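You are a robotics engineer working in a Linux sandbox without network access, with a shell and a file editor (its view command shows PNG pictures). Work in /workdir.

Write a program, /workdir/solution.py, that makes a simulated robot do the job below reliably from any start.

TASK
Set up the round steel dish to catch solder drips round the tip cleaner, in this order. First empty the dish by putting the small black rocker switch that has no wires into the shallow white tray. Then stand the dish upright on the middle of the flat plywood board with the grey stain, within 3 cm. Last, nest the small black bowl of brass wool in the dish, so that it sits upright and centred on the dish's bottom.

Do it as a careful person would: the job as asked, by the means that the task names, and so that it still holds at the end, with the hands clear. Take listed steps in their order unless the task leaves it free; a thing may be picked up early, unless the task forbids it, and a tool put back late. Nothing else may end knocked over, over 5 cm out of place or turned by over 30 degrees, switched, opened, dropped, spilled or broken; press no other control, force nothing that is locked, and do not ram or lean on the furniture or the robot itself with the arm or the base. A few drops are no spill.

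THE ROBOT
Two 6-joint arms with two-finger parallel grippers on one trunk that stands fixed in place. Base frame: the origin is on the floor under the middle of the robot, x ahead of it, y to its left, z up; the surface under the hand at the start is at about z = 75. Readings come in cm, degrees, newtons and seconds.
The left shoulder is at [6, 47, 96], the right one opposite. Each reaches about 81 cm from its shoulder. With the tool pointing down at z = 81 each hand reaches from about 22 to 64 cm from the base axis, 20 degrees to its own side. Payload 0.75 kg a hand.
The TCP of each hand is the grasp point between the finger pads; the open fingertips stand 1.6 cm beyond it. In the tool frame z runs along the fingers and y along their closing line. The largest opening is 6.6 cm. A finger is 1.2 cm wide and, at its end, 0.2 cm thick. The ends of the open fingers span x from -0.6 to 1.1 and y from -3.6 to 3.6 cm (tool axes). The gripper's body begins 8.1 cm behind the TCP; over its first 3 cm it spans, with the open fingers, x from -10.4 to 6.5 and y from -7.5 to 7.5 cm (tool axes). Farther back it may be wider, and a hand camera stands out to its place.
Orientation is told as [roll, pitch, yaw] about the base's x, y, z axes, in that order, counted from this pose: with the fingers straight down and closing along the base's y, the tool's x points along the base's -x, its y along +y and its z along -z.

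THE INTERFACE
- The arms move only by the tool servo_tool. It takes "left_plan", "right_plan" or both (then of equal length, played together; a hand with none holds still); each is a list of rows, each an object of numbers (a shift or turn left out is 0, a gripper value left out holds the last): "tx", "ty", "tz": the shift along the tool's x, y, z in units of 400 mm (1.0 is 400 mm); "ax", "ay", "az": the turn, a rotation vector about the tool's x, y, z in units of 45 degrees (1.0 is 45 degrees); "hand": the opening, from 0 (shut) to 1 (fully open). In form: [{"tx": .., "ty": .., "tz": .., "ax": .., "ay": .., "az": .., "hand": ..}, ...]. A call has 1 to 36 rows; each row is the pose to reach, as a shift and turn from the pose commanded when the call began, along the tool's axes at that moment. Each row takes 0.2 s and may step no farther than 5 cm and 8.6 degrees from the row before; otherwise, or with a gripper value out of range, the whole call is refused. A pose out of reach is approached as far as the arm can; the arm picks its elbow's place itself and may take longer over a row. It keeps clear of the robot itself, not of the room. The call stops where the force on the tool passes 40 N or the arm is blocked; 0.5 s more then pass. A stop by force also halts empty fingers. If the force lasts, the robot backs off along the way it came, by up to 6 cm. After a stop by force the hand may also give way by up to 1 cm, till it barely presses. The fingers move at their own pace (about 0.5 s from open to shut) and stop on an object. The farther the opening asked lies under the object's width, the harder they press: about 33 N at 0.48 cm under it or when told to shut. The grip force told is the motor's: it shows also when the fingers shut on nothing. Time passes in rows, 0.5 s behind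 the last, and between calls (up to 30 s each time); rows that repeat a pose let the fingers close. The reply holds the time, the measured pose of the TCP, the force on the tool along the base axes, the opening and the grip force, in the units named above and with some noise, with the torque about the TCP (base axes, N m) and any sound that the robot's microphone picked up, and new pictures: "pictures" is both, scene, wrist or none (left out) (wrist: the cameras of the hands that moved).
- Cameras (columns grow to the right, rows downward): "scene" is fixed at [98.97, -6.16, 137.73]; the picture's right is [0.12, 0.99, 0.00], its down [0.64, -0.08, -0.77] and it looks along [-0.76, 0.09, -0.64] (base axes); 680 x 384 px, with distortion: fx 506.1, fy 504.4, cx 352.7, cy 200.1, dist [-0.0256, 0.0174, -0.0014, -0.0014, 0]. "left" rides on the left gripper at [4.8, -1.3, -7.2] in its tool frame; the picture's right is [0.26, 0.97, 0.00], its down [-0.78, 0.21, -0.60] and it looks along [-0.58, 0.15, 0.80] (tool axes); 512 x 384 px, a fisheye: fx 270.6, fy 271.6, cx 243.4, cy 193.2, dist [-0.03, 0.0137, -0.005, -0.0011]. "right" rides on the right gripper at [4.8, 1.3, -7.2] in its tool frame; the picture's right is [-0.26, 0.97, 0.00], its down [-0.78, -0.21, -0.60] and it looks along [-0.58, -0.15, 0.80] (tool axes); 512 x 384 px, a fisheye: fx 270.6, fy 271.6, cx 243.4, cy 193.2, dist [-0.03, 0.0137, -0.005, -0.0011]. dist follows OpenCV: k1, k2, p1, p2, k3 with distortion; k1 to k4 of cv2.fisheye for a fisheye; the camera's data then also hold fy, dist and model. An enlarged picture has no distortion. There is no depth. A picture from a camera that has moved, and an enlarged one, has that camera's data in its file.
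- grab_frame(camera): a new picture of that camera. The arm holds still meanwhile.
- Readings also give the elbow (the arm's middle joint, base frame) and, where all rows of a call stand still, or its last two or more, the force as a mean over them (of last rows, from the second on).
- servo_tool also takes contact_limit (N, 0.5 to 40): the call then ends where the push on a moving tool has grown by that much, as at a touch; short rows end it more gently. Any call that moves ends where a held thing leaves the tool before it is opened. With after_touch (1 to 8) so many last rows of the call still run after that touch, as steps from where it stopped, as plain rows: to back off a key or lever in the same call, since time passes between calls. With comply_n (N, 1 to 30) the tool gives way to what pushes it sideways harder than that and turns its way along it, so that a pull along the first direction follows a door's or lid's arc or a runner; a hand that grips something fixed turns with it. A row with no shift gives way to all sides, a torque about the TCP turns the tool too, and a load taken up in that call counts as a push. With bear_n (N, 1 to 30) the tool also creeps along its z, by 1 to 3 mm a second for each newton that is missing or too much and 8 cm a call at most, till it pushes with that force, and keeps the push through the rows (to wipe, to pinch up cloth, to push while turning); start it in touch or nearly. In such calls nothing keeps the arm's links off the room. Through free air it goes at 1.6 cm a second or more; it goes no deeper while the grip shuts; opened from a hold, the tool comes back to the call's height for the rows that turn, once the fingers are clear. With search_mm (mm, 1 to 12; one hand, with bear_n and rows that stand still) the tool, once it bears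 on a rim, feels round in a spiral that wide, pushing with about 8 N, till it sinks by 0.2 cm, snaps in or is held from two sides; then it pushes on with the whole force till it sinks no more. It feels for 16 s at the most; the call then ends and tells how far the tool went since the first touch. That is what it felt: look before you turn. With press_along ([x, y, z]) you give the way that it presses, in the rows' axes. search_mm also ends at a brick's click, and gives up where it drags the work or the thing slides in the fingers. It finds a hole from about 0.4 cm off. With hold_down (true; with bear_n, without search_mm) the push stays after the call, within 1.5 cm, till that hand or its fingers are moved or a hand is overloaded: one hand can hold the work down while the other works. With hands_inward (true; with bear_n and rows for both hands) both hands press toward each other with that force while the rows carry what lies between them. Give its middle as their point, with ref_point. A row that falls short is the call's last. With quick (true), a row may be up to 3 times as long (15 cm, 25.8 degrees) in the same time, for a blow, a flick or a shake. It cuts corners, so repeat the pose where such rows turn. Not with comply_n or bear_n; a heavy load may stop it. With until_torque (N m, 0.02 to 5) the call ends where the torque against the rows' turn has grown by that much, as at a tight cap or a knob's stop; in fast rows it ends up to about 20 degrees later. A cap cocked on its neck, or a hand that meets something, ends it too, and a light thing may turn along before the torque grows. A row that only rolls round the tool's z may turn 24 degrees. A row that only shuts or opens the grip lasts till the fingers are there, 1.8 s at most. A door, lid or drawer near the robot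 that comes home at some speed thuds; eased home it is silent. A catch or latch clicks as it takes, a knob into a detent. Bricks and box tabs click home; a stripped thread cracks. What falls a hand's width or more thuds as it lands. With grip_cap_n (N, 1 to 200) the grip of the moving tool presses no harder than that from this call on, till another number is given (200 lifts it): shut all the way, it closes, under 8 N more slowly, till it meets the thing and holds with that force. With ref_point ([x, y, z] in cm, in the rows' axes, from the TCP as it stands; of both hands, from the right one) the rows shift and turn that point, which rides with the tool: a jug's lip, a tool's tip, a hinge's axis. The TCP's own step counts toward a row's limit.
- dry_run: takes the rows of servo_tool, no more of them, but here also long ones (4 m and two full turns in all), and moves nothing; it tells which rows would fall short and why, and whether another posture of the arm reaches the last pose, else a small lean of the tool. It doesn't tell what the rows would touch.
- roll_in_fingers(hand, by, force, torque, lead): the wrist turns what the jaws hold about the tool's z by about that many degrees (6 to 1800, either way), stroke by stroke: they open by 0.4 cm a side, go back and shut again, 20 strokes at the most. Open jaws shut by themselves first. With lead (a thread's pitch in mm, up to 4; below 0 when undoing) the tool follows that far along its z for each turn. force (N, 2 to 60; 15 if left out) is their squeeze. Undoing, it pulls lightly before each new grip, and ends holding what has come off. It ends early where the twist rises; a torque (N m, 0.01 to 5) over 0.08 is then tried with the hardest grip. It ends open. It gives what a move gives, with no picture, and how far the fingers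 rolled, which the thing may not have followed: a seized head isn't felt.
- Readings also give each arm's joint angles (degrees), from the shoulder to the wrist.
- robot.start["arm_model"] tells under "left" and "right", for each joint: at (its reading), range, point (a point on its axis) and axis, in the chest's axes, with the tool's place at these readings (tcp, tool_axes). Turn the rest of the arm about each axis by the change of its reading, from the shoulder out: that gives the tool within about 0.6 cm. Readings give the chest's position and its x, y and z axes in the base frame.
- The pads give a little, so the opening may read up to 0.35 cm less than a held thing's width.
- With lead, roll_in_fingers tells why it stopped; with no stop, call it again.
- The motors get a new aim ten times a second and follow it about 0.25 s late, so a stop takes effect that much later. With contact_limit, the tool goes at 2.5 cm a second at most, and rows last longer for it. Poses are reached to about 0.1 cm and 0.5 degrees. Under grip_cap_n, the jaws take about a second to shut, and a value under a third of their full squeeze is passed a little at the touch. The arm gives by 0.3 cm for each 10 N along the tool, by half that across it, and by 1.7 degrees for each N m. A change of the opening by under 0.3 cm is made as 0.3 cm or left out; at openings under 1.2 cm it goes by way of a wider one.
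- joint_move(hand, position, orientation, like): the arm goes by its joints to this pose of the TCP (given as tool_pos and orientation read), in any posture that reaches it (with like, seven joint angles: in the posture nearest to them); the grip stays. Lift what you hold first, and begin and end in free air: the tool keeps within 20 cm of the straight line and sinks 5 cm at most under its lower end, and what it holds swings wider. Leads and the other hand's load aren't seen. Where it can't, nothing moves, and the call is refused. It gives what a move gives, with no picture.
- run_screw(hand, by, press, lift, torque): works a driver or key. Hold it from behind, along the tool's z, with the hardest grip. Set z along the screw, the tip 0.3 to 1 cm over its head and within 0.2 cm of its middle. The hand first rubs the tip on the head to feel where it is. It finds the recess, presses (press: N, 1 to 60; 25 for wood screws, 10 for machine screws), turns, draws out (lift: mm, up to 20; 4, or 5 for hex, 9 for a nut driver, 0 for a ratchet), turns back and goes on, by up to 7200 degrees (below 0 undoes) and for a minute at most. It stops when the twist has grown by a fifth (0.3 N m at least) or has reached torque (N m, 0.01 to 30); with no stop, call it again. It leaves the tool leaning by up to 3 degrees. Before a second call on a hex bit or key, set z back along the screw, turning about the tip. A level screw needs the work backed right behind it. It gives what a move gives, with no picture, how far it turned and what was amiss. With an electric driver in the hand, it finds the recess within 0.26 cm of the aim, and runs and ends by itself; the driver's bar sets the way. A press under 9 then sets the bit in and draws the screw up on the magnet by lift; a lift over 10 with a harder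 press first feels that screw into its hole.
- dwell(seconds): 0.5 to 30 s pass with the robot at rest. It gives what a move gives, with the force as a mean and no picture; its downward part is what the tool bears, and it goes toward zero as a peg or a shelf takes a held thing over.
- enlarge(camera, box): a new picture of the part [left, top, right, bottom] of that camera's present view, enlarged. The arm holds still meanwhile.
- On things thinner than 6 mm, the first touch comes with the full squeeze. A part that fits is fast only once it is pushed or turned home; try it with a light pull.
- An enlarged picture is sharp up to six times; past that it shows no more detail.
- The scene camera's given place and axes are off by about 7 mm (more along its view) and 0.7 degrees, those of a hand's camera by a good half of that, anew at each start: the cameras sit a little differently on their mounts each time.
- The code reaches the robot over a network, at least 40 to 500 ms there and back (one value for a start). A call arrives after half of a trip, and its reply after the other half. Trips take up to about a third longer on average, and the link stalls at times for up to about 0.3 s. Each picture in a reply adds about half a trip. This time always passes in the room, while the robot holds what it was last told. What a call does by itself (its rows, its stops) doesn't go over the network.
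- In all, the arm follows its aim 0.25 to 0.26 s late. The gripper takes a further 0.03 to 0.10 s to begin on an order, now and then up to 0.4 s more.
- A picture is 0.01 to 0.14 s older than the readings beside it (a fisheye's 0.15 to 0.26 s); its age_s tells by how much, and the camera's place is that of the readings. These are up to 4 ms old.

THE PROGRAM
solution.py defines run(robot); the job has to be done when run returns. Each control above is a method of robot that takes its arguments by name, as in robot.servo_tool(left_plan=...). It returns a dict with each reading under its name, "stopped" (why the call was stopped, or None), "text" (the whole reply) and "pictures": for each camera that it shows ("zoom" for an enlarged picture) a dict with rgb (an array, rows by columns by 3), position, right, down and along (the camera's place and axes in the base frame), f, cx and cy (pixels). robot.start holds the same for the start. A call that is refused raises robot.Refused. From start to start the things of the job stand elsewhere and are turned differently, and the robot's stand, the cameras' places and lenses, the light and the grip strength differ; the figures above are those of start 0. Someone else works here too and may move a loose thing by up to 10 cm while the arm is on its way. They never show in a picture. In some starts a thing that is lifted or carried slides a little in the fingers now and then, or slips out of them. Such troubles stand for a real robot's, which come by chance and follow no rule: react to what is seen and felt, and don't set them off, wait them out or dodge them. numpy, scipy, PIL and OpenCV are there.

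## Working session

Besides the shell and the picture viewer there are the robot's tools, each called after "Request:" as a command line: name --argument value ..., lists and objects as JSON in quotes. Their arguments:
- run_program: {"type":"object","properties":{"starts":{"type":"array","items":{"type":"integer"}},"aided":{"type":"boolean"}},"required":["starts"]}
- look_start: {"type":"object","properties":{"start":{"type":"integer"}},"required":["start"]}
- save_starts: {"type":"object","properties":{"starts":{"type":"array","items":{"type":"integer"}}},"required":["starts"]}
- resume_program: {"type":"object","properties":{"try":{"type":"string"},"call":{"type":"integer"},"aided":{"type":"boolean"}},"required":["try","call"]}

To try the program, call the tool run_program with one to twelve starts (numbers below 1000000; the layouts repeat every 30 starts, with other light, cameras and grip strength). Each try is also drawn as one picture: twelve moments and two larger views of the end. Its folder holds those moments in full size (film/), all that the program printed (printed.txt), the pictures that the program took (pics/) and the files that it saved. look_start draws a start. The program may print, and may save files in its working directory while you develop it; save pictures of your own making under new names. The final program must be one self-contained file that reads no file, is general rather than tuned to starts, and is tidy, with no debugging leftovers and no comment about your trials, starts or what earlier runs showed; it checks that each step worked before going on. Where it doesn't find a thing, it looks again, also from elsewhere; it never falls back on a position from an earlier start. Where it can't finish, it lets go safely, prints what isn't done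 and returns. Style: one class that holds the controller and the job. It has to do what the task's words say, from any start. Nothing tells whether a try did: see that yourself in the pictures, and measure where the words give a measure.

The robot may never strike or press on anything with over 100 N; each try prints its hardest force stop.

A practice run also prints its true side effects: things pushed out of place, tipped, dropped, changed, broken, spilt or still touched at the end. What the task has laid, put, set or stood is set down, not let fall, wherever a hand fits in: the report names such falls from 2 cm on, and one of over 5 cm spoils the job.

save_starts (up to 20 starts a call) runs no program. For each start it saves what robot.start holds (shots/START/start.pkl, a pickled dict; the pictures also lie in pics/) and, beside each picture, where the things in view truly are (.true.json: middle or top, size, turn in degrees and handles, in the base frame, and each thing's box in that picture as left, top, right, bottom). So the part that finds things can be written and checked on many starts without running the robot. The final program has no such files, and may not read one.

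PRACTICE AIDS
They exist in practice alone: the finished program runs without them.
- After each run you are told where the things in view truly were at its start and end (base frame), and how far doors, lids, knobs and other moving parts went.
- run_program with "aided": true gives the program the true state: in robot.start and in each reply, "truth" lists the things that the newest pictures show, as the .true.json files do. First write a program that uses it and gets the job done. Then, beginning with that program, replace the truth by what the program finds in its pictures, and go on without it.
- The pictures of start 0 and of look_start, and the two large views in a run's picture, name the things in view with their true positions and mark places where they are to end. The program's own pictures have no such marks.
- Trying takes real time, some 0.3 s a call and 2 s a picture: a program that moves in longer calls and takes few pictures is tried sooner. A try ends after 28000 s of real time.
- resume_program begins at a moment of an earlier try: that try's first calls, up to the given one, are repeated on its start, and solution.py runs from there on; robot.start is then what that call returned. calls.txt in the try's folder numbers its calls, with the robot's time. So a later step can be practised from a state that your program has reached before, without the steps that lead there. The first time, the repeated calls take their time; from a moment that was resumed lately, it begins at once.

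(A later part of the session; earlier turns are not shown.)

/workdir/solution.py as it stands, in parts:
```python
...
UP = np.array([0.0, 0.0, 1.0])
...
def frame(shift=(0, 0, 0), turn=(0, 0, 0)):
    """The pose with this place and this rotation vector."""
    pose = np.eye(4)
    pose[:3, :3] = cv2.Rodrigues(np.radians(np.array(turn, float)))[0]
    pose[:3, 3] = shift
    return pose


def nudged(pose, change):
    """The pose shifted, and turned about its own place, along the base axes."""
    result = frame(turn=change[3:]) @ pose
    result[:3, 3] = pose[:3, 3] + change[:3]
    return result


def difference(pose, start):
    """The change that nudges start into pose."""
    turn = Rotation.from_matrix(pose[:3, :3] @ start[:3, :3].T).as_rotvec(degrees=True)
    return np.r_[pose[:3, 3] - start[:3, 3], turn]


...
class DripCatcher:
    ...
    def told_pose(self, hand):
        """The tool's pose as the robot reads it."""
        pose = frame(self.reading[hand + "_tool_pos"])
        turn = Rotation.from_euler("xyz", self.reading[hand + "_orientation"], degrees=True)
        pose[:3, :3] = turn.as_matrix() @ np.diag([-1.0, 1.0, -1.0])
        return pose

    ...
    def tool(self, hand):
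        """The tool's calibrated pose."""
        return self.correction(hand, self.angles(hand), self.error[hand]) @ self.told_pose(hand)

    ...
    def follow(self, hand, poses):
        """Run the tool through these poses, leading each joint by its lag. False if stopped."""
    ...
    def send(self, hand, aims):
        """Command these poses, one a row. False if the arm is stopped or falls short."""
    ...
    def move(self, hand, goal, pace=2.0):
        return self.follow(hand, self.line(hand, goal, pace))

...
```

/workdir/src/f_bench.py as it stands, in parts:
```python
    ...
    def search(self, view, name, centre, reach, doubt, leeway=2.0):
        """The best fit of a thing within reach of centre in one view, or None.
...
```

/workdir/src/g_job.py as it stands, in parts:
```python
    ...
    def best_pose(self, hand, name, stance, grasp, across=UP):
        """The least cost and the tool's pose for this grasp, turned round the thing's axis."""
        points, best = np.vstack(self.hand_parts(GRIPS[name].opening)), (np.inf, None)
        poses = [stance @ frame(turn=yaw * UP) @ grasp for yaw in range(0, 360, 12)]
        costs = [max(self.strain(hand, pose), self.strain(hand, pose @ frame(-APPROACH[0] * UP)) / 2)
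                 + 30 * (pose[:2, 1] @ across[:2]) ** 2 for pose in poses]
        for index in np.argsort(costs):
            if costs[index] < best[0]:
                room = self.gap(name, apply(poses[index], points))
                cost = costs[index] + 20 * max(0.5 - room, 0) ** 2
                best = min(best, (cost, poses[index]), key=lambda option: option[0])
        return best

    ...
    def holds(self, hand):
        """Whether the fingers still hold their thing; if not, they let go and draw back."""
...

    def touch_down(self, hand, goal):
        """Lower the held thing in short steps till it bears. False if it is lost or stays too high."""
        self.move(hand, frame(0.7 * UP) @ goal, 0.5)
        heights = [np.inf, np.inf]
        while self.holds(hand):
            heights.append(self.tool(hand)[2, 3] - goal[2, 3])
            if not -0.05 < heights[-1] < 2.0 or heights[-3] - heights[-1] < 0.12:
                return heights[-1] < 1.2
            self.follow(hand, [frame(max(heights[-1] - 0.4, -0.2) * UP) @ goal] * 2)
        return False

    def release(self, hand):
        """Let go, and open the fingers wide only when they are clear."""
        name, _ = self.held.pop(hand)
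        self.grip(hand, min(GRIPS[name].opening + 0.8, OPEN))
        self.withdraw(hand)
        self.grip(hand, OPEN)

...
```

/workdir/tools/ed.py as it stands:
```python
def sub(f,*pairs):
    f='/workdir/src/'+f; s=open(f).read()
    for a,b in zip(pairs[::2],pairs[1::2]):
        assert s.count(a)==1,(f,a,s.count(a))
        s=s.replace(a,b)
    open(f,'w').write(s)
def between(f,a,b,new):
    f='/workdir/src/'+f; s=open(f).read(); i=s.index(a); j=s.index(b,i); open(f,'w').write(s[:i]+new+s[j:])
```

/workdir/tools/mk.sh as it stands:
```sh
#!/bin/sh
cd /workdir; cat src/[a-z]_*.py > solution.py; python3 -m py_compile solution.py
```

```bash
cd /workdir; sh tools/mk.sh; for d in runs/036_* runs/037_* runs/038_*; do echo "== ${d##*/}: $(awk '/PLAN switch/{f=1} /PLAN dish/{f=0} f' $d/dev.txt | grep "PLAN\|touch\|truth" | sed 's/err.*q/q/; s/F \[.*//; s/  */ /g' | cut -c1-170 | tr '\n' ';')"; done
```

```text
== 036_start62:  [29|12] PLAN switch left q 0 lean 12 strain 0.1 gap 1.28 0.4s; [53|19] touch True 0.49(4) 0.06(6) -0.01(10) -0.01(11) q [ 39. 22. 122. 1. 23. 3.] ; ## truth switch [36.0, 21.9, 79.0] -> [35.9, 22.0, 76.5] tilt 0;
== 036_start65:  [29|12] PLAN switch right q 0 lean 28 strain 0.5 gap 0.57 0.3s; [60|19] touch True 0.83(5) 0.49(5) 0.08(6) 0.09(6) 0.07(6) q [64. 59. 53. -4. 38. 5.] ; ## truth switch [36.9, 11.1, 78.7] -> [36.8, 11.5, 76.5] tilt 0;
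== 036_start66:  [29|12] PLAN switch right q 0 lean 28 strain 0.7 gap 0.57 0.2s; [54|19] touch True 0.34(4) 0.23(7) 0.24(9) q [63. 52. 66. -6. 32. 3.] ; ## truth switch [36.2, 7.9, 78.7] -> [36.1, 8.3, 76.5] tilt 0;
== 036_start67:  [29|12] PLAN switch left q 0 lean 20 strain 0.3 gap 0.96 0.3s; [58|19] touch True 0.72(5) 0.42(5) 0.09(7) 0.05(11) 0.04(14) q [ 48. 25. 118. -25. 18. 45.] ; ## truth switch [36.7, 17.8, 79.0] -> [36.5, 17.8, 76.5] tilt 0;
== 036_start68:  [29|12] PLAN switch left q 0 lean 20 strain 0.3 gap 0.96 0.3s; [56|19] touch True 0.61(6) 0.33(6) 0.03(5) -0.14(8) q [ 41. 26. 116. -13. 20. 35.] ; ## truth switch [38.7, 18.2, 79.3] -> [38.9, 18.8, 76.5] tilt 0;
== 036_start69:  [29|12] PLAN switch left q 0 lean 28 strain 0.6 gap 0.57 0.2s; [54|19] touch True 0.64(6) 0.19(5) 0.07(9) 0.07(13) -0.03(15) q [ 26. 42. 86. 30. 61. -122.] ; ## truth switch [43.8, 19.0, 79.3] -> [43.6, 18.8, 76.5] tilt 0;
== 036_start70:  [29|12] PLAN switch left q 0 lean 12 strain 0.2 gap 1.28 0.3s; [57|19] touch True 0.54(6) 0.20(6) -0.06(14) q [ 35. 15. 137. 22. 21. -54.] ; ## truth switch [30.0, 27.8, 79.1] -> [29.8, 27.6, 76.5] tilt 0;
== 036_start71:  [29|12] PLAN switch left q 0 lean 28 strain 0.3 gap 0.57 0.3s; [61|19] touch True 0.53(5) 0.27(4) 0.03(5) -0.02(7) -0.07(8) q [ 58. 39. 94. -32. 56. 123.] ; ## truth switch [37.9, 15.4, 79.5] -> [37.8, 15.4, 76.5] tilt 0;
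== 036_start72:  [29|12] PLAN switch left q 0 lean 20 strain 0.3 gap 0.96 0.4s; [54|19] touch True 0.69(5) 0.36(6) 0.05(6) 0.03(11) 0.00(13) q [ 51. 27. 114. -14. 20. 31.] ; ## truth switch [35.1, 13.5, 78.9] -> [35.1, 13.6, 76.5] tilt 0;
== 036_start73:  [29|12] PLAN switch left q 0 lean 28 strain 1.1 gap 0.57 0.2s; [51|19] touch True 0.48(5) 0.27(9) 0.24(12) 0.24(12) q [ 27. 40. 91. 33. 61. -123.] ; ## truth switch [41.1, 18.7, 79.2] -> [41.2, 18.5, 76.5] tilt 0;
== 036_start74:  [29|12] PLAN switch left q 0 lean 20 strain 0.5 gap 0.96 0.3s; [52|19] touch True 0.51(6) 0.18(6) -0.08(7) q [ 50. 21. 127. -35. 23. 72.] ; ## truth switch [32.1, 20.8, 78.9] -> [31.9, 20.7, 76.5] tilt 0;
== 036_start75:  [29|12] PLAN switch left q 0 lean 20 strain 0.4 gap 0.96 0.3s; [57|19] touch True 0.61(6) 0.12(5) -0.08(9) q [ 35. 28. 112. 6. 19. -1.] ; ## truth switch [43.0, 20.5, 79.2] -> [42.9, 20.4, 76.5] tilt 0;
== 037_start76:  [29|12] PLAN switch left q 0 lean 12 strain 0.3 gap 1.28 0.2s; [52|19] touch True 0.67(6) 0.26(6) -0.11(7) q [ 36. 23. 120. 1. 26. -1.] ; ## truth switch [37.1, 23.8, 79.2] -> [37.0, 24.1, 76.5] tilt 0;
== 037_start77:  [29|12] PLAN switch left q 0 lean 16 strain 0.0 gap 1.13 0.2s; [49|19] touch True 0.58(5) 0.13(6) 0.04(12) -0.11(10) q [ 37. 28. 112. -1. 25. -0.] ; ## truth switch [40.3, 20.5, 78.8] -> [40.2, 20.8, 76.5] tilt 0;
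== 037_start78:  [29|12] PLAN switch left q 0 lean 16 strain 0.8 gap 1.13 0.3s; [58|19] touch True 0.73(7) 0.32(7) 0.14(10) 0.11(14) -0.22(13) q [ 57. 23. 122. -17. 19. 29.] ; ## truth switch [29.9, 15.5, 78.8] -> [29.6, 15.1, 76.5] tilt 0; ## truth tray [30.0, 15.4, 75.8] -> [29.8, 15.1, 75.8] tilt 0;
== 037_start79:  [29|12] PLAN switch right q 0 lean 20 strain 0.3 gap 0.96 0.3s; [55|20] touch True 0.74(6) 0.42(5) 0.03(4) 0.03(8) 0.03(9) q [ 54. 52. 66. 2. 42. -10.] ; ## truth switch [42.0, 1.8, 79.1] -> [41.5, 1.7, 76.1] tilt 0; [63|23] PLAN switch left q 0 lean 8 strain 0.0 gap 0.90 0.4s; [88|30] touch True 0.44(4) -0.05(6) -0.12(6) q [42. 35. 96. 4. 40. 10.] ; ## truth switch [40.5, 14.3, 78.9] -> [40.9, 14.3, 76.5] tilt 0;
== 037_start90:  [29|12] PLAN switch left q 0 lean 16 strain 0.7 gap 1.13 0.3s; [60|19] touch True 0.80(6) 0.34(6) -0.05(8) -0.05(9) -0.05(11) q [ 44. 20. 126. -16. 18. 38.] ; ## truth switch [34.4, 21.6, 79.0] -> [34.2, 21.5, 76.5] tilt 0; ## truth tray [34.6, 21.7, 75.8] -> [34.9, 21.5, 75.8] tilt 0;
== 037_start91:  [29|12] PLAN switch left q 0 lean 12 strain 0.2 gap 1.28 0.2s; [57|19] touch True 0.58(6) 0.17(7) 0.03(10) 0.00(10) -0.26(12) q [ 34. 20. 127. 0. 22. -2.] ; ## truth switch [35.9, 26.7, 78.8] -> [35.8, 27.0, 76.5] tilt 0;
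== 037_start92:  [29|12] PLAN switch left q 0 lean 12 strain 0.2 gap 1.28 0.2s; [52|19] touch True 0.59(6) 0.07(5) 0.01(6) -0.09(7) q [ 39. 22. 122. -0. 24. 4.] ; ## truth switch [35.8, 22.3, 79.0] -> [35.9, 22.2, 76.5] tilt 0;
== 037_start93:  [29|12] PLAN switch right q 0 lean 28 strain 0.5 gap 0.57 0.2s; [55|19] touch True 0.84(5) 0.50(5) 0.37(5) 0.07(6) 0.06(7) 0.06(8) q [66. 55. 62. -6. 33. 2.] ; ## truth switch [35.0, 9.9, 78.8] -> [34.7, 10.2, 76.5] tilt 0;
== 037_start94:  [29|12] PLAN switch left q 0 lean 12 strain 0.2 gap 1.28 0.2s; [61|19] touch True 0.68(6) 0.14(4) -0.27(6) q [ 35. 23. 121. -1. 24. 0.] ; ## truth switch [38.2, 24.7, 79.2] -> [37.8, 25.0, 76.5] tilt 0;
== 037_start95:  [29|12] PLAN switch right q 0 lean 28 strain 0.5 gap 0.57 0.3s; [57|19] touch True 0.96(5) 0.45(4) 0.12(5) 0.12(9) 0.11(10) q [64. 60. 52. -4. 40. 5.] ; ## truth switch [37.0, 11.1, 78.5] -> [37.0, 11.6, 76.5] tilt 0;
== 037_start96:  [29|12] PLAN switch right q 0 lean 28 strain 0.6 gap 0.57 0.3s; [54|19] touch True 0.58(5) 0.22(5) 0.22(8) 0.13(6) q [63. 52. 67. -4. 31. 1.] ; ## truth switch [36.3, 7.8, 78.7] -> [36.2, 7.8, 76.5] tilt 0;
== 037_start97:  [29|12] PLAN switch left q 0 lean 20 strain 0.3 gap 0.96 0.2s; [50|19] touch True 0.79(6) 0.26(6) -0.09(6) q [ 48. 25. 118. -25. 19. 44.] ; ## truth switch [36.6, 17.8, 79.2] -> [36.7, 17.9, 76.5] tilt 0;
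== 038_start100:  [29|12] PLAN switch left q 0 lean 12 strain 0.2 gap 1.28 0.3s; [52|19] touch True 0.58(6) 0.29(7) -0.01(11) -0.06(13) q [ 35. 14. 137. 22. 21. -56.] ; ## truth switch [29.9, 27.4, 79.1] -> [29.7, 27.7, 76.5] tilt 0;
== 038_start101:  [29|12] PLAN switch left q 0 lean 28 strain 0.3 gap 0.57 0.4s; [53|19] touch True 0.64(5) 0.06(5) -0.00(9) -0.03(10) q [ 34. 37. 97. 33. 53. -121.] ; ## truth switch [38.1, 16.2, 79.2] -> [37.9, 16.2, 76.5] tilt 0;
== 038_start102:  [29|12] PLAN switch left q 0 lean 20 strain 0.4 gap 0.96 0.3s; [53|19] touch True 0.59(5) 0.03(6) 0.01(9) 0.01(11) q [ 48. 27. 114. -1. 19. 5.] ; ## truth switch [35.1, 13.7, 78.9] -> [35.2, 13.7, 76.5] tilt 0;
== 038_start103:  [29|12] PLAN switch left q 0 lean 28 strain 1.0 gap 0.57 0.3s; [59|19] touch True 0.46(4) 0.23(8) 0.17(12) 0.07(12) -0.06(12) q [ 27. 41. 90. 33. 61. -123.] ; ## truth switch [41.2, 18.5, 79.2] -> [41.2, 18.5, 76.5] tilt 0;
== 038_start104:  [29|12] PLAN switch left q 0 lean 20 strain 0.5 gap 0.96 0.3s; [51|19] touch True 0.46(5) -0.02(4) -0.07(9) q [ 49. 21. 128. -35. 22. 72.] ; ## truth switch [32.1, 20.8, 78.9] -> [32.0, 21.1, 76.5] tilt 0;
== 038_start105:  [29|12] PLAN switch left q 0 lean 20 strain 0.4 gap 0.96 0.3s; [58|19] touch True 0.61(6) 0.18(6) -0.18(6) q [ 35. 28. 113. 3. 18. 2.] ; ## truth switch [42.9, 20.0, 79.2] -> [42.9, 20.5, 76.5] tilt 0;
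== 038_start106:  [29|12] PLAN switch left q 0 lean 12 strain 0.3 gap 1.28 0.3s; [48|19] touch True 0.61(7) 0.20(6) -0.07(7) q [ 37. 23. 120. -2. 26. 2.] ; ## truth switch [36.9, 23.6, 79.2] -> [37.0, 23.8, 76.5] tilt 0;
== 038_start107:  [29|12] PLAN switch left q 0 lean 16 strain 0.0 gap 1.13 0.4s; [61|19] touch True 0.69(6) 0.43(6) 0.01(8) 0.02(9) 0.02(13) q [ 37. 28. 112. -3. 26. 0.] ; ## truth switch [40.1, 20.9, 78.5] -> [40.1, 21.0, 76.5] tilt 0;
== 038_start108:  [29|12] PLAN switch left q 0 lean 16 strain 0.9 gap 1.13 0.3s; [57|19] touch True 0.74(7) 0.47(6) 0.10(6) 0.09(16) -0.04(15) -0.07(12) q [ 57. 22. 123. -16. 18. 28.] ; ## truth switch [29.6, 15.4, 78.8] -> [29.4, 15.7, 76.5] tilt 0;
== 038_start109:  [29|12] PLAN switch right q 0 lean 20 strain 0.3 gap 0.96 0.3s; [55|20] touch True 0.74(6) 0.22(5) 0.01(5) -0.02(9) -0.03(6) q [ 54. 51. 68. 3. 40. -10.] ; ## truth switch [41.5, 1.5, 79.0] -> [41.4, 1.6, 76.1] tilt 0; [63|23] PLAN switch left q 0 lean 8 strain 0.0 gap 0.90 0.3s; [89|30] touch True 0.45(5) -0.04(5) -0.08(5) q [41. 36. 94. 6. 41. -3.] ; ## truth switch [40.6, 14.1, 78.9] -> [41.0, 14.2, 76.5] tilt 0;
== 038_start98:  [29|12] PLAN switch left q 0 lean 20 strain 0.3 gap 0.96 0.3s; [48|19] touch True 0.53(6) -0.03(6) -0.14(5) q [ 42. 26. 116. -16. 20. 38.] ; ## truth switch [38.6, 18.3, 79.1] -> [38.7, 18.6, 76.5] tilt 0;
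== 038_start99:  [29|12] PLAN switch left q 0 lean 28 strain 0.6 gap 0.57 0.2s; [56|19] touch True 0.28(5) 0.06(9) 0.03(9) 0.01(10) q [ 26. 42. 86. 31. 61. -123.] ; ## truth switch [43.6, 19.0, 79.3] -> [43.4, 18.9, 76.5] tilt 0;
```

Request:
run_program --starts '[25,28]' --aided true

```text
start 25: the program ran to its end; ended at 337 s after 172 calls; force stops 0; side effects: none; picture: runs/040_start25/film.png
truly, at the start (base frame, cm): spare rocker switch middle [53.0, 0.0, 76.5], turned -90.0 degrees; sleeve tray top [36.6, 14.4, 75.4], turned 31.0 degrees; steel dish middle [53.0, 0.0, 77.0], turned -90.0 degrees; plywood offcut middle [34.2, -10.7, 75.9], turned -107.0 degrees; brass wool tip cleaner middle [54.7, -14.4, 76.4], turned -2.0 degrees; sleeve tray middle [36.6, 14.4, 75.8], turned 31.0 degrees; spare switch rocker middle [53.0, 0.0, 77.6], turned to -8.0 degrees (shut -8.0, open 8.0); wooden stick middle [31.0, 31.0, 75.2], turned -76.0 degrees; tape measure middle [66.0, 3.0, 78.3], turned -80.0 degrees; pliers handle middle [36.8, 44.0, 75.5], turned to 41.0 degrees (shut 0.0, open 44.0); soldering iron rest middle [55.0, 37.9, 77.7], turned -86.0 degrees; wax tin middle [66.0, -8.0, 76.0], turned -90.0 degrees; light bar middle [65.5, 29.5, 75.5], turned -90.0 degrees
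truly, at the end (base frame, cm): spare rocker switch middle [36.4, 14.1, 76.5], turned -89.0 degrees; sleeve tray top [36.5, 14.2, 75.4], turned 31.0 degrees; steel dish middle [33.8, -11.0, 78.8], turned -83.0 degrees; plywood offcut middle [34.2, -10.7, 75.9], turned -107.0 degrees; brass wool tip cleaner middle [33.9, -10.7, 78.6], turned 10.0 degrees; wooden stick middle [31.0, 31.0, 75.2], turned -76.0 degrees; spare switch rocker middle [36.4, 14.1, 77.6], turned to -8.0 degrees (shut -8.0, open 8.0); pliers handle middle [36.8, 44.0, 75.5], turned to 41.0 degrees (shut 0.0, open 44.0); sleeve tray middle [36.5, 14.2, 75.8], turned 31.0 degrees; flat-nose pliers middle [37.4, 50.1, 75.6], turned -90.0 degrees; wired rocker switch middle [24.8, 57.8, 75.9], turned -36.0 degrees; soldering iron rest middle [55.0, 37.9, 77.7], turned -86.0 degrees; hinged desk lid middle [45.0, -58.0, 72.9], turned to -0.0 degrees (shut 0.0, open 80.0)
truly, parts that move: spare switch rocker turns from -8 (shut) to 8 (open) degrees: -8 at the start, -8 to -8 on the way, -8 at the end; pliers handle turns from 0 (shut) to 44 (open) degrees: 41 at the start, 41 to 41 on the way, 41 at the end; wired switch rocker turns from -8 (shut) to 8 (open) degrees: -8 at the start, -8 to -8 on the way, -8 at the end; hinged desk lid turns from 0 (shut) to 80 (open) degrees: -0 at the start, -0 to -0 on the way, -0 at the end; lid stay tube turns from -5 (shut) to 60 (open) degrees: -0.1 at the start, -0.1 to -0.1 on the way, -0.1 at the end
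   !! [48] ['left hand out of reach, approached as far as the arm can: row 4 (row 4: joint 6 at its end (1 is at the shoulder); short by 0.1 cm and 3.0 degrees)']
   !! [50] ['left hand out of reach, approached as far as the arm can: row 5 (row 5: joint 6 at its end (1 is at the shoulder); short by 1.2 cm and 2.0 degrees)']
   !! [56] ['left hand out of reach, approached as far as the arm can: row 4 (row 4: joint 6 at its end (1 is at the shoulder); short by 0.2 cm and 3.0 degrees)']
   !! [63] ['left hand out of reach, approached as far as the arm can: row 4 (row 4: joint 6 at its end (1 is at the shoulder); short by 0.3 cm and 3.0 degrees)']
switch to tray: done
dish to board: done
bowl to dish: done
TRUE dish-board 0.50 bowl-dish 0.32 switch-tray 0.14 tilts [0, 0, 0] calls 172 pics 64

start 28: the program ran to its end; ended at 268 s after 177 calls; force stops 0; side effects: none; picture: runs/040_start28/film.png
truly, at the start (base frame, cm): spare rocker switch middle [58.0, 5.0, 76.5], turned -90.0 degrees; sleeve tray top [42.8, 15.7, 75.4], turned -25.0 degrees; steel dish middle [58.0, 5.0, 77.0], turned -90.0 degrees; plywood offcut middle [38.1, -7.1, 75.9], turned 64.0 degrees; brass wool tip cleaner middle [57.3, -15.4, 76.4], turned -37.0 degrees; sleeve tray middle [42.8, 15.7, 75.8], turned -25.0 degrees; wooden stick middle [36.0, 36.0, 75.2], turned -76.0 degrees; spare switch rocker middle [58.0, 5.0, 77.6], turned to -8.0 degrees (shut -8.0, open 8.0)
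truly, at the end (base frame, cm): spare rocker switch middle [42.1, 17.2, 76.5], turned 175.0 degrees; sleeve tray top [41.9, 16.9, 75.4], turned -25.0 degrees; steel dish middle [38.2, -7.2, 78.8], turned -121.0 degrees; plywood offcut middle [38.1, -7.1, 75.9], turned 64.0 degrees; brass wool tip cleaner middle [38.2, -7.2, 78.6], turned -30.0 degrees; wooden stick middle [36.0, 36.0, 75.2], turned -76.0 degrees; spare switch rocker middle [42.1, 17.2, 77.6], turned to -8.0 degrees (shut -8.0, open 8.0); sleeve tray middle [41.9, 16.9, 75.8], turned -25.0 degrees; pliers handle middle [41.8, 49.0, 75.5], turned to 41.0 degrees (shut 0.0, open 44.0); flat-nose pliers middle [42.4, 55.1, 75.6], turned -90.0 degrees; wired switch rocker middle [29.2, 62.1, 76.5], turned to -8.0 degrees (shut -8.0, open 8.0); wired rocker switch middle [29.8, 62.8, 75.9], turned -36.0 degrees; hinged desk lid middle [50.0, -53.0, 72.9], turned to -0.0 degrees (shut 0.0, open 80.0); soldering iron rest middle [60.0, 42.9, 77.7], turned -86.0 degrees; switch wire middle [33.5, 65.6, 75.5]
truly, parts that move: spare switch rocker turns from -8 (shut) to 8 (open) degrees: -8 at the start, -8 to -8 on the way, -8 at the end; pliers handle turns from 0 (shut) to 44 (open) degrees: 41 at the start, 41 to 41 on the way, 41 at the end; wired switch rocker turns from -8 (shut) to 8 (open) degrees: -8 at the start, -8 to -8 on the way, -8 at the end; hinged desk lid turns from 0 (shut) to 80 (open) degrees: -0 at the start, -0 to -0 on the way, -0 at the end
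   !! [93] stopped stopped in row 5 (left hand): the held thing left the tool; the commanded pose is now the measured one
switch to tray: done
dish to board: done
bowl to dish: done
TRUE dish-board 0.14 bowl-dish 0.00 switch-tray 0.36 tilts [0, 0, 0] calls 177 pics 55
```

```bash
cd /workdir; for k in 25 28; do echo == $k; grep -n "" runs/040_start$k/dev.txt | awk '/PLAN switch/{f=1} /PLAN dish/{f=0} f' | sed 's/  */ /g' | cut -c1-230; done; grep "calib" -A4 runs/040_start28/dev.txt | cut -c1-400
```

```text
== 25
24: [29|12] PLAN switch left q 0 lean 28 strain 0.5 gap 0.57 0.3s
25: [30|12] move left [49.18 3.39 86.73] lean 28 err [-0.02 0.11 0.12 0.62 0.86 0.29] q [44. 40. 70. 3. 42. -8.] F [-13.5, 13.9, 0.6] w 6.6
26: [31|13] see left dish True 1.00/0.97 [52.44 -0.1 75.04] tilt 0 off [-0.56 -0.1 0.09] true tilt 0
27: [31|13] see left switch True 0.90/1.00 [52.71 -0.35 75.4 ] tilt 0 off [-0.29 -0.35 0.05] true tilt 0
28: [32|13] grip left 3.2 200 -> 3.2 0.0
29: [33|13] move left [51.22 1.3 81.92] lean 28 err [ 0.09 -0.01 -0.15 0.5 0.22 -0.18] q [44. 51. 60. 3. 40. -8.] F [-15.1, 15.2, 3.0] w 3.2
30: [33|13] trim True 0 err [ 0.09 -0.01 -0.15 0.5 0.22 -0.18] q [44. 51. 60. 3. 40. -8.] F [-15.1, 15.2, 3.0] w 3.2
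31: [34|14] see left dish True 1.00/0.69 [52.49 -0.11 75.03] tilt 0 off [-0.51 -0.11 0.08] true tilt 0
32: [34|14] see left switch True 0.90/1.00 [52.74 -0.34 75.41] tilt 0 off [-0.26 -0.34 0.06] true tilt 0
33: [35|14] move left [51.88 0.61 80.14] lean 28 err [-0.02 0.12 -0.09 0.13 0.36 0.43] q [44. 54. 57. 3. 40. -8.] F [-13.9, 14.2, 4.7] w 3.2
34: [36|14] trim True 1 err [ 0.06 -0.1 -0.01 -0.38 0.19 0.11] q [44. 55. 57. 3. 40. -8.] F [-14.9, 15.0, 4.6] w 3.2
35: [37|15] see left dish True 1.00/0.65 [52.5 -0.11 75.06] tilt 0 off [-0.5 -0.11 0.11] true tilt 0
36: [37|15] see left switch True 0.75/1.00 [52.85 -0.4 75.42] tilt 0 off [-0.15 -0.4 0.07] true tilt 0
37: [38|15] move left [52.77 -0.32 77.96] lean 28 err [-0.04 0.08 0.07 -0.17 0.24 0.08] q [44. 60. 51. 3. 40. -8.] F [-18.2, 18.0, 4.3] w 3.2
38: [38|15] trim True 0 err [-0.04 0.08 0.07 -0.17 0.24 0.08] q [44. 60. 51. 3. 40. -8.] F [-18.2, 18.0, 4.3] w 3.2
39: [39|16] see left dish True 1.00/0.58 [52.53 -0.11 75.03] tilt 0 off [-0.47 -0.11 0.08] true tilt 0
40: [39|16] see left switch True 0.62/0.94 0.64/0.93 0.77/0.92 0.42/1.00 0.63/0.94 0.77/0.89 0.79/0.92 0.41/0.97 0.42/1.00 0.76/1.00 [54.11 -0.62 76.68] tilt 76 [-0.94 0.26] off [ 0.03 -0.32 0.45] true tilt 0
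41: [40|16] grip left 0 12 -> 1.98 10.0
42: [41|16] move left [52.88 -0.2 82.84] lean 28 err [-0.09 -0.08 0.15 -0.31 0.06 -0.09] q [44. 55. 50. 2. 46. -8.] F [6.5, -5.7, -7.0] w 2.0
43: [41|16] carry True [52.88 -0.2 78.08] err [-0.09 -0.08 4.91 -0.31 0.06 -0.09] q [44. 55. 50. 2. 46. -8.] F [6.5, -5.7, -7.0] w 2.0
44: [42|17] hold switch slid [0. 0. 0. 0. 0. 0.] tilt 0.6 off [-0.04 -0.35 0.13] true tilt 2
45: [43|18] see scene tray None 0.00/0.00
46: [45|18] carry True [36.15 14.63 78. ] err [ 0.36 -0.24 2.51 -0.44 -0.76 0.16] q [ 35. 37. 91. 30. 63. -128.] F [13.1, -8.9, -8.4] w 2.0
47: [46|19] hold switch slid [0. 0. 0. 0. 0. 0.] tilt 0.9 off [-0.66 -0.57 0.06] true tilt 2
48: [46|19] see left tray True 0.96/0.48 [36.45 14.36 75.01] tilt 0 off [-0.15 -0.04 0.01] true tilt 0
49: [48|19] carry True [36.41 14.1 78.01] err [-0.25 0.14 2.03 0.06 0.11 95.67] q [ 45. 50. 66. 5. 90. -175.] F [-10.2, 11.5, 3.4] w 2.0
50: [49|20] hold switch slid [0. 0. 0. 0. 0. 0.] tilt 0.1 off [-0.9 0.05 0.1 ] true tilt 2
51: [49|20] see left tray True 1.00/0.57 [36.13 14.37 75.02] tilt 0 off [-0.47 -0.03 0.02] true tilt 0
52: [50|20] carry True [36.09 14.11 78.03] err [-0.09 -0.04 2.23 0.21 -0.98 94.28] q [ 46. 50. 66. 4. 91. -175.] F [-7.7, 9.2, 0.4] w 2.0
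53: [51|21] hold switch slid [0. 0. 0. 0. 0. 0.] tilt 0.9 off [-0.85 0.01 -0. ] true tilt 3
54: [51|21] see left tray True 1.00/0.55 [36.08 14.33 75.04] tilt 0 off [-0.52 -0.07 0.04] true tilt 0
55: [53|21] carry True [36.17 14.58 78.04] err [-0.2 0.01 2.03 0.38 0.1 -0.64] q [ 35. 37. 91. 29. 64. -128.] F [13.3, -10.1, -6.4] w 2.0
56: [54|22] hold switch slid [0. 0. 0. 0. 0. 0.] tilt 0.4 off [-0.63 -0.55 0.11] true tilt 3
57: [54|22] see left tray True 0.96/0.50 [36.42 14.36 75.04] tilt 0 off [-0.18 -0.04 0.04] true tilt 0
58: [56|22] carry True [36.38 14.1 78.05] err [-0.41 0.44 1.93 1. -1.05 94.83] q [ 45. 50. 67. 4. 91. -175.] F [-7.8, 9.7, 2.0] w 2.0
59: [57|23] hold switch slid [0. 0. 0. 0. 0. 0.] tilt 1.3 off [-0.9 -0.01 0.02] true tilt 3
60: [57|23] see left tray True 1.00/0.55 [36.11 14.33 75.06] tilt 0 off [-0.49 -0.07 0.06] true tilt 0
61: [58|23] move left [35.97 14.53 80.38] lean 29 err [-0.02 0.05 -0.38 0.27 0.04 -0.44] q [ 46. 50. 67. 4. 91. -175.] F [8.2, -8.5, -6.3] w 2.0
62: [60|23] carry True [36.21 14.58 78.06] err [-0.17 -0.07 2.06 0.29 0.41 -0.49] q [ 35. 37. 91. 30. 64. -128.] F [12.9, -9.3, -7.4] w 2.0
63: [61|24] hold switch slid [0. 0. 0. 0. 0. 0.] tilt 0.5 off [-0.67 -0.53 0.07] true tilt 3
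64: [61|24] see left tray True 0.96/0.48 [36.42 14.36 75.06] tilt 0 off [-0.18 -0.04 0.06] true tilt 0
65: [63|24] carry True [36.38 14.1 78.06] err [-0.29 0.29 2. 0.86 -0.67 95.11] q [ 45. 50. 66. 4. 91. -175.] F [-14.1, 13.9, 3.3] w 2.0
66: [64|25] hold switch slid [0. 0. 0. 0. 0. 0.] tilt 1.0 off [-0.87 0.03 0.01] true tilt 3
67: [64|25] see left tray True 1.00/0.57 [36.12 14.3 75.07] tilt 0 off [-0.48 -0.1 0.07] true tilt 0
68: [67|25] carry True [46.75 -7.93 77.6 ] err [-0.38 0.16 1.21 1.46 1.1 -0.66] q [54. 66. 36. -2. 51. 3.] F [-13.7, 20.3, 4.7] w 2.0
69: [68|26] hold switch slid [0. 0. 0. 0. 0. 0.] tilt 1.8 off [-0.01 -0.31 0.05] true tilt 4
70: [69|26] trim True 1 err [-0.08 0.04 0.14 1.12 -0.1 -0.16] q [54. 66. 36. -4. 50. 4.] F [-7.9, 12.2, 5.3] w 2.0
71: [70|26] move left [46.75 -7.93 78.3 ] lean 28 err [-0.27 0.05 -0.67 0.28 0.15 0.03] q [54. 66. 38. -3. 47. 5.] F [11.4, -16.4, 2.7] w 2.0
72: [72|26] touch True 0.03(3) 0.28(3) 0.04(4) err [ 0.08 0.03 0.04 0.08 -0.23 -0.08] q [54. 67. 37. -3. 47. 4.] F [-3.3, 3.6, 3.8] w 1.98
73: [73|26] grip left 4.0 200 -> 3.98 0.1
74: [74|26] move left [43.87 -4.57 86. ] lean 28 err [ 0.11 0.07 0.14 -0.19 0.07 0.08] q [54. 46. 61. -4. 44. 5.] F [13.6, -19.9, -4.3] w 3.98
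75: [75|26] grip left 6.6 200 -> 6.58 0.0
76: ## truth switch [46.6, -7.5, 77.3] -> [47.1, -7.6, 76.1] tilt 0
77: [76|27] see left switch True 0.97/1.00 [46.77 -7.9 75. ] tilt 0 off [-0.33 -0.3 0.05] true tilt 0
78: [77|28] see scene tray True 1.00/0.55 [36.16 14.28 75.07] tilt 0 off [-0.44 -0.12 0.07] true tilt 0
79: [78|28] move left [ 25.92 30.28 102. ] lean 0 err [ 0.27 -0.07 0.16 -0.8 -0.25 -0.27] q [ 39. -18. 117. 1. 80. -4.] F [9.1, -8.8, 1.7] w 6.58
80: [79|28] move right [ 43.22 -11.31 92.03] lean 3 err [-0.01 0.01 -0.22 -0.53 0.76 0.18] q [43. 33. 68. 3. 75. -0.] F [-15.6, -14.8, -2.9] w 6.6
81: [80|29] see right switch True 1.00/1.00 [46.62 -7.77 75. ] tilt 0 off [-0.48 -0.17 0.05] true tilt 0
82: [80|29] PLAN switch right q 0 lean 32 strain 0.5 gap 0.89 0.3s
83: [81|29] move right [ 43.89 -12.49 85.97] lean 32 err [ 0.03 0.07 -0.14 -0.14 0.18 0.11] q [ 37. 24. 103. 30. 24. -44.] F [14.7, 10.9, -5.1] w 6.6
84: [82|30] see right switch True 0.92/1.00 [46.7 -7.34 75. ] tilt 0 off [-0.4 0.26 0.05] true tilt 0
85: [83|30] grip right 3.2 200 -> 3.2 0.1
86: [84|30] move right [45.43 -9.54 81.31] lean 32 err [-0.16 -0.08 0.24 0.12 0.02 0.18] q [ 39. 33. 97. 33. 21. -46.] F [-10.0, -8.4, 5.4] w 3.2
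87: [84|30] trim True 0 err [-0.16 -0.08 0.24 0.12 0.02 0.18] q [ 39. 33. 97. 33. 21. -46.] F [-10.0, -8.4, 5.4] w 3.2
88: [85|31] see right switch True 0.76/1.00 [46.73 -7.26 75.01] tilt 0 off [-0.37 0.34 0.06] true tilt 0
89: [86|31] move right [45.98 -8.54 79.61] lean 32 err [ 0.06 -0.05 0.03 -0.03 0.12 0.19] q [ 39. 37. 94. 33. 20. -46.] F [-9.6, -8.2, 6.6] w 3.2
90: [86|31] trim True 0 err [ 0.06 -0.05 0.03 -0.03 0.12 0.19] q [ 39. 37. 94. 33. 20. -46.] F [-9.6, -8.2, 6.6] w 3.2
91: [87|32] see right switch True 0.57/1.00 0.74/1.00 0.25/1.00 0.83/1.00 0.69/1.00 0.56/1.00 0.68/1.00 0.70/0.96 0.67/1.00 0.47/1.00 [46.03 -8.35 76.05] tilt 80 [0.52 0.84] off [-0.47 0.22 0.16] true tilt 0
92: [88|32] move right [46.57 -7.48 77.49] lean 32 err [0.06 0.03 0.05 0.01 0.12 0.23] q [ 40. 42. 90. 33. 19. -46.] F [-10.4, -9.3, 6.5] w 3.2
93: [88|32] trim True 0 err [0.06 0.03 0.05 0.01 0.12 0.23] q [ 40. 42. 90. 33. 19. -46.] F [-10.4, -9.3, 6.5] w 3.2
94: [89|33] see right switch True 0.65/1.00 [46.03 -8.18 76.05] tilt 81 [0.6 0.78] off [-0.39 0.33 0.14] true tilt 0
95: [90|33] grip right 0 12 -> 1.95 10.0
96: [91|33] move right [46.69 -7.19 79.95] lean 32 err [ 0.05 0.01 0. 0.17 -0.15 0.04] q [ 40. 39. 90. 30. 21. -42.] F [9.7, 7.3, -11.1] w 1.95
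97: [91|33] carry True [46.69 -7.19 77.67] err [ 0.05 0.01 2.29 0.17 -0.15 0.04] q [ 40. 39. 90. 30. 21. -42.] F [9.7, 7.3, -11.1] w 1.95
98: [92|34] hold switch slid [0. 0. 0. 0. 0. 0.] tilt 0.8 off [-0.22 0.54 0.06] true tilt 1
99: [93|35] see scene tray True 1.00/0.75 [36.17 14.27 75.06] tilt 0 off [-0.43 -0.13 0.06] true tilt 0
100: [94|35] carry True [36.01 14.08 78.01] err [ 0.13 -0.35 2.19 -0.52 -0.05 -0.45] q [64. 59. 48. -1. 40. 7.] F [-11.5, -26.1, 2.5] w 1.95
101: [95|36] hold switch slid [0. 0. 0. 0. 0. 0.] tilt 0.5 off [-0.25 0.43 0.3 ] true tilt 2
102: [95|36] see right tray True 0.72/0.57 [36.13 14.45 75.07] tilt 0 off [-0.47 0.05 0.07] true tilt 0
103: [97|36] trim True 2 err [-0.07 0.03 0.05 0.36 0.31 0.45] q [64. 60. 47. 0. 40. 5.] F [-11.8, -26.0, 3.8] w 1.95
104: [98|36] move right [36.02 14.24 78.72] lean 32 err [ 0.03 0.03 0.16 0.3 -0.05 -0.11] q [64. 61. 47. -1. 38. 6.] F [-7.9, -15.4, 5.9] w 1.95
105: [101|36] touch True 0.86(6) 0.25(5) 0.24(7) 0.22(7) err [ 0.1 0.32 0.22 0.89 -0.4 0.14] q [64. 62. 47. -1. 37. 6.] F [2.5, 5.1, 7.3] w 1.95
106: [102|36] grip right 4.0 200 -> 3.95 0.1
107: [103|36] move right [33.46 9.82 86. ] lean 33 err [-0.03 -0.08 -0.25 -0.06 0.08 0.12] q [64. 43. 70. -1. 34. 7.] F [11.0, 21.4, -6.5] w 3.95
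108: [104|36] grip right 6.6 200 -> 6.6 0.0
109: ## truth switch [36.5, 13.5, 78.5] -> [36.4, 14.1, 76.5] tilt 0
110: [105|37] see right tray True 1.00/1.00 [36.03 14.4 75.09] tilt 0 off [-0.47 0.2 0.09] true tilt 0
111: [105|37] see right switch True 0.92/1.00 [36.15 14.47 75.47] tilt 0 off [-0.25 0.37 0.12] true tilt 0
112: [105|37] DONE switch [0.12 0.07 0.39]
113: [106|38] see scene board True 1.00/1.00 [ 33.67 -10.78 74.99] tilt 0 off [-0.53 -0.08 -0.01] true tilt 0
114: [107|39] see scene dish True 1.00/1.00 [52.55 -0.22 75.03] tilt 0 off [-0.45 -0.22 0.08] true tilt 0
== 28
24: [29|12] PLAN switch left q 0 lean 28 strain 0.5 gap 0.57 0.2s
25: [30|12] move left [53.56 8.41 86.73] lean 28 err [-0.05 0.08 -0.13 0.32 0.28 -0.07] q [39. 40. 71. 0. 40. 4.] F [-16.5, 12.1, 1.2] w 6.59
26: [31|13] see left dish True 1.00/0.96 [57.66 5.42 75.02] tilt 0 off [-0.34 0.43 0.07] true tilt 0
27: [31|13] see left switch True 0.99/1.00 [57.94 5.24 75.4 ] tilt 0 off [-0.06 0.24 0.05] true tilt 0
28: [32|13] grip left 3.2 200 -> 3.21 0.1
29: [33|13] move left [56.14 6.55 81.9 ] lean 28 err [-0.25 -0.01 -0.05 0.19 0.26 -0.03] q [39. 51. 60. 1. 39. 4.] F [-17.7, 13.6, 2.6] w 3.21
30: [39|13] trim True 6 err [-0.02 0.13 -0.27 0.42 0.72 0.06] q [39. 52. 59. 1. 40. 3.] F [-19.8, 14.8, 2.5] w 3.21
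31: [40|14] see left dish True 1.00/0.68 [57.67 5.42 75.12] tilt 0 off [-0.33 0.42 0.17] true tilt 0
32: [40|14] see left switch True 0.93/1.00 [58.03 5.19 75.41] tilt 0 off [0.03 0.19 0.06] true tilt 0
33: [41|14] move left [56.99 5.94 80.23] lean 28 err [-0. 0.06 0.13 -0.28 -0.26 0.21] q [39. 55. 56. 1. 39. 3.] F [-18.9, 14.1, 4.9] w 3.21
34: [41|14] trim True 0 err [-0. 0.06 0.13 -0.28 -0.26 0.21] q [39. 55. 56. 1. 39. 3.] F [-18.9, 14.1, 4.9] w 3.21
35: [42|15] see left dish True 1.00/0.65 [57.67 5.43 75.14] tilt 0 off [-0.33 0.43 0.19] true tilt 0
36: [42|15] see left switch True 0.62/1.00 [57.99 5.23 75.42] tilt 0 off [-0.01 0.23 0.07] true tilt 0
37: [43|15] move left [57.9 5.3 78.04] lean 28 err [-0.03 0.01 -0.2 -0.05 0.2 0.02] q [38. 60. 50. 1. 40. 3.] F [-22.8, 17.5, 4.5] w 3.21
38: [44|15] trim True 1 err [ 0.08 -0.13 -0.12 -0.41 -0.16 0.04] q [38. 60. 50. 1. 40. 3.] F [-8.7, 5.6, 5.2] w 3.21
39: [45|16] see left dish True 1.00/0.57 [57.67 5.39 75.16] tilt 0 off [-0.33 0.39 0.21] true tilt 0
40: [45|16] see left switch True 0.53/0.89 0.58/0.89 0.76/0.86 0.39/1.00 0.53/0.92 0.77/0.86 0.73/0.89 0.61/0.89 0.36/0.93 0.74/0.90 [59.03 4.19 76.77] tilt 79 [-0.69 0.7 ] off [ 0.24 -0.01 0.5 ] true tilt 0
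41: [46|16] grip left 0 12 -> 1.88 9.9
42: [47|16] move left [58.03 5.15 82.72] lean 28 err [ 0.04 0.15 -0.31 0.25 0.06 0.31] q [38. 57. 48. 1. 45. 3.] F [5.9, -4.6, -7.4] w 1.88
43: [47|16] carry True [58.03 5.15 77.93] err [0.04 0.15 4.48 0.25 0.06 0.31] q [38. 57. 48. 1. 45. 3.] F [5.9, -4.6, -7.4] w 1.88
44: [48|17] hold switch slid [0. 0. 0. 0. 0. 0.] tilt 0.3 off [0.2 0.06 0.21] true tilt 1
45: [49|18] see scene tray None 0.27/0.11
46: [51|18] carry True [42.34 16.38 77.75] err [ 0.02 -0.16 2.92 -0.43 -0.28 -0.2 ] q [ 28. 40. 84. 34. 64. -120.] F [10.5, -6.0, -8.0] w 1.88
47: [52|19] hold switch slid [0. 0. 0. 0. 0. 0.] tilt 0.5 off [-0.91 -0.3 0.27] true tilt 2
48: [52|19] see left tray True 0.58/0.80 0.63/0.77 [41.98 15.77 75.01] tilt 0 off [-0.82 0.07 0.01] true tilt 0
49: [53|19] trim True 1 err [ 0.08 0.05 0.14 -1.12 -0.1 -0.3 ] q [ 28. 40. 84. 34. 64. -120.] F [18.0, -8.3, -7.7] w 1.88
50: [54|19] move left [42.15 15.98 78.47] lean 28 err [-0.09 0.02 -0.18 0.02 0.04 -0.04] q [ 29. 43. 84. 34. 62. -120.] F [-11.5, 8.3, 4.6] w 1.88
51: [59|19] touch True 0.52(5) 0.24(6) 0.20(10) 0.06(12) -0.02(13) -0.10(13) err [ 0.05 -0.11 -0.1 -0.12 -0.21 0.08] q [ 29. 44. 84. 34. 61. -121.] F [1.5, 0.7, 12.7] w 1.85
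52: [60|19] grip left 4.0 200 -> 3.99 0.0
53: [61|19] move left [45.2 19.19 86. ] lean 28 err [-0.82 0.51 -1.25 1.2 1.14 -0.26] q [ 24. 38. 80. 30. 73. -119.] F [0.9, -0.8, -8.7] w 4.05
54: [62|19] grip left 6.6 200 -> 6.59 0.2
55: ## truth switch [43.1, 16.3, 79.2] -> [42.1, 17.2, 76.5] tilt 0
56: ## truth tray [42.8, 15.7, 75.8] -> [41.9, 16.9, 75.8] tilt 0
57: [63|20] see left tray True 0.69/0.98 [42.26 16.5 75.01] tilt 0 off [ 0.36 -0.4 0.01] true tilt 0
58: [63|20] see left switch True 0.21/1.00 0.83/1.00 0.62/1.00 0.62/1.00 0.60/1.00 0.64/1.00 0.51/1.00 0.82/1.00 0.76/1.00 0.57/1.00 [41.18 17.1 75.42] tilt 0 off [-0.92 -0.1 0.07] true tilt 0
59: [63|20] DONE switch [-1.08 0.6 0.4 ]
60: [64|21] see scene board True 1.00/1.00 [37.74 -6.74 75. ] tilt 0 off [-0.36 0.36 -0. ] true tilt 0
61: [65|22] see scene dish True 1.00/1.00 [57.67 5.53 75.17] tilt 0 off [-0.33 0.53 0.22] true tilt 0
  [26|10] calib {'left': array([ 0.69, -0.17, -0.04, -3.  ,  1.9 ,  1.32]), 'right': array([ 0.3 , -0.23, -0.13,  0.59,  0.73, -0.23]), 'scene': array([-0.94,  0.71, -0.14,  0.67, -0.07,  0.54])} n {'board': 6, 'tray': 6, 'dish': 11, 'bowl': 9} 2.1s
  [26|10]    board off [-0.39  0.35  0.  ] true tilt 0
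  [26|10]    tray off [-0.63  0.47  0.  ] true tilt 0
  [26|10]    dish off [-0.55  0.59  0.05] true tilt 0
  [26|10]    bowl off [-0.25  0.48  0.  ] true tilt 0
```

```bash
cd /workdir; cat > tools/wind.py <<'E'
import sys,glob,re,numpy as np
R={}
for pre in sys.argv[1:]:
  for f in sorted(glob.glob(f'runs/{pre}_*/dev.txt')):
    L=open(f).read().split('\n'); name=None
    for i,l in enumerate(L):
        m=re.search(r'PLAN (\w+)',l)
        if m: name=m.group(1)
        if ' touch True' in l:
            e0=np.array(re.search(r'err \[([^\]]*)\]',l).group(1).split(),float)
            nx=[x for x in L[i+1:i+5] if ' move ' in x]
            if not nx: continue
            e=np.array(re.search(r'err \[([^\]]*)\]',nx[0]).group(1).split(),float)
            R.setdefault(name,[]).append((np.hypot(*e[:2]),e[2],e0[2],np.hypot(*e0[:2]),f.split('/')[1]))
for n,v in R.items():
    a=np.array([x[:4] for x in v],float)
    print(n,len(v),'withdraw lateral med %.2f max %.2f | z med %.2f min %.2f max %.2f | release h med %.2f max %.2f lat med %.2f max %.2f'%(np.median(a[:,0]),a[:,0].max(),np.median(a[:,1]),a[:,1].min(),a[:,1].max(),np.median(a[:,2]),a[:,2].max(),np.median(a[:,3]),a[:,3].max()))
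    print('   ',[(x[4][4:],round(x[0],2),round(x[1],2)) for x in sorted(v,key=lambda x:x[1])[:6]])
E
python3 tools/wind.py 036 037 038 040; grep -l "out of reach" runs/03[678]_*/printed.txt
python3 - <<'E'
import sys; sys.path.insert(0,'/workdir/tools')
from ed import *
import glob
for f in sorted(glob.glob('/workdir/src/*.py')):
    s=open(f).read()
    print(f,[k for k in ('def touch_down','def best_pose') if k in s])
E
```

```text
switch 41 withdraw lateral med 0.22 max 1.00 | z med -0.25 min -1.31 max 0.17 | release h med -0.06 max 0.24 lat med 0.16 max 0.34
    [('start73', np.float64(1.0), np.float64(-1.31)), ('start28', np.float64(0.97), np.float64(-1.25)), ('start69', np.float64(0.42), np.float64(-1.15)), ('start103', np.float64(0.69), np.float64(-1.11)), ('start79', np.float64(0.31), np.float64(-0.7)), ('start99', np.float64(0.51), np.float64(-0.7))]
dish 38 withdraw lateral med 0.22 max 0.71 | z med -0.15 min -0.98 max 0.48 | release h med 0.02 max 0.35 lat med 0.15 max 0.34
    [('start67', np.float64(0.57), np.float64(-0.98)), ('start103', np.float64(0.4), np.float64(-0.94)), ('start95', np.float64(0.34), np.float64(-0.89)), ('start65', np.float64(0.3), np.float64(-0.81)), ('start73', np.float64(0.71), np.float64(-0.76)), ('start92', np.float64(0.53), np.float64(-0.74))]
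bowl 40 withdraw lateral med 0.37 max 1.07 | z med -0.71 min -1.37 max 0.13 | release h med 0.06 max 0.71 lat med 0.15 max 0.36
    [('start75', np.float64(0.57), np.float64(-1.37)), ('start79', np.float64(0.57), np.float64(-1.21)), ('start105', np.float64(1.07), np.float64(-1.18)), ('start73', np.float64(0.8), np.float64(-1.16)), ('start99', np.float64(0.43), np.float64(-1.16)), ('start102', np.float64(0.71), np.float64(-1.11))]
runs/038_start105/printed.txt
/workdir/src/a_head.py []
/workdir/src/b_arm.py []
/workdir/src/c_move.py []
/workdir/src/d_cam.py []
/workdir/src/e_find.py []
/workdir/src/f_bench.py []
/workdir/src/g_job.py ['def touch_down', 'def best_pose']
/workdir/src/z_dev.py ['def touch_down']
```

```bash
cd /workdir; cat runs/038_start105/printed.txt | cut -c1-260; python3 - <<'E'
import sys; sys.path.insert(0,'/workdir/tools')
from ed import *
between('g_job.py','    def touch_down','    def release','''    def touch_down(self, hand, goal):
        """Lower the held thing in short steps till it bears, and take the push off again.

        False if it is lost or stays too high.
        """
        self.move(hand, frame(0.7 * UP) @ goal, 0.5)
        lead, heights = difference(self.aim[hand], self.told_pose(hand)), [np.inf, np.inf]
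        while self.holds(hand):
            heights.append(self.tool(hand)[2, 3] - goal[2, 3])
            if not -0.05 < heights[-1] < 2.0 or heights[-3] - heights[-1] < 0.12:
                self.send(hand, [nudged(self.told_pose(hand), lead)] * 2)
                return heights[-1] < 1.2
            self.follow(hand, [frame(max(heights[-1] - 0.4, -0.2) * UP) @ goal] * 2)
        return False

''')
sub('g_job.py','''        """The least cost and the tool's pose for this grasp, turned round the thing's axis."""
''','''        """The least cost and the tool's pose for this grasp, turned round the thing's axis.

        The fingers should close square to across, and a loaded hand shouldn't turn right round.
        """
''','''        costs = [max(self.strain''','''        closing = self.tool(hand)[:3, 1] * (hand in self.held)
        costs = [max(self.strain''','''                 + 30 * (pose[:2, 1] @ across[:2]) ** 2 for pose in poses]''','''                 + 30 * (pose[:2, 1] @ across[:2]) ** 2 + 3 * min(pose[:3, 1] @ closing, 0) ** 2
                 for pose in poses]''')
E
sh tools/mk.sh; grep -n "def best_pose" -A22 solution.py | head -30
```

```text
   !! [140] ["right hand out of reach, approached as far as the arm can: row 1 (row 1: the arm can't take that pose from this posture; short by 0.0 cm and 3.0 degrees)"]
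switch to tray: done
dish to board: done
bowl to dish: done
TRUE dish-board 0.67 bowl-dish 0.41 switch-tray 0.41 tilts [0, 0, 0] calls 150 pics 47
984:    def best_pose(self, hand, name, stance, grasp, across=UP):
985-        """The least cost and the tool's pose for this grasp, turned round the thing's axis.
986-
987-        The fingers should close square to across, and a loaded hand shouldn't turn right round.
988-        """
989-        points, best = np.vstack(self.hand_parts(GRIPS[name].opening)), (np.inf, None)
990-        poses = [stance @ frame(turn=yaw * UP) @ grasp for yaw in range(0, 360, 12)]
991-        closing = self.tool(hand)[:3, 1] * (hand in self.held)
992-        costs = [max(self.strain(hand, pose), self.strain(hand, pose @ frame(-APPROACH[0] * UP)) / 2)
993-                 + 30 * (pose[:2, 1] @ across[:2]) ** 2 + 3 * min(pose[:3, 1] @ closing, 0) ** 2
994-                 for pose in poses]
995-        for index in np.argsort(costs):
996-            if costs[index] < best[0]:
997-                room = self.gap(name, apply(poses[index], points))
998-                cost = costs[index] + 20 * max(0.5 - room, 0) ** 2
999-                best = min(best, (cost, poses[index]), key=lambda option: option[0])
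1000-        return best
1001-
1002-    def setting(self, hand, name, place, grasp):
1003-        """The least cost and the tool's pose to let go of a thing at place."""
1004-        angles, axis, options = LET_GO[turns(grasp)], unit(np.cross(UP, grasp[:3, 2])), []
1005-        for angle in angles:
1006-            tipped = self.resting(name, frame(turn=angle * axis))
```

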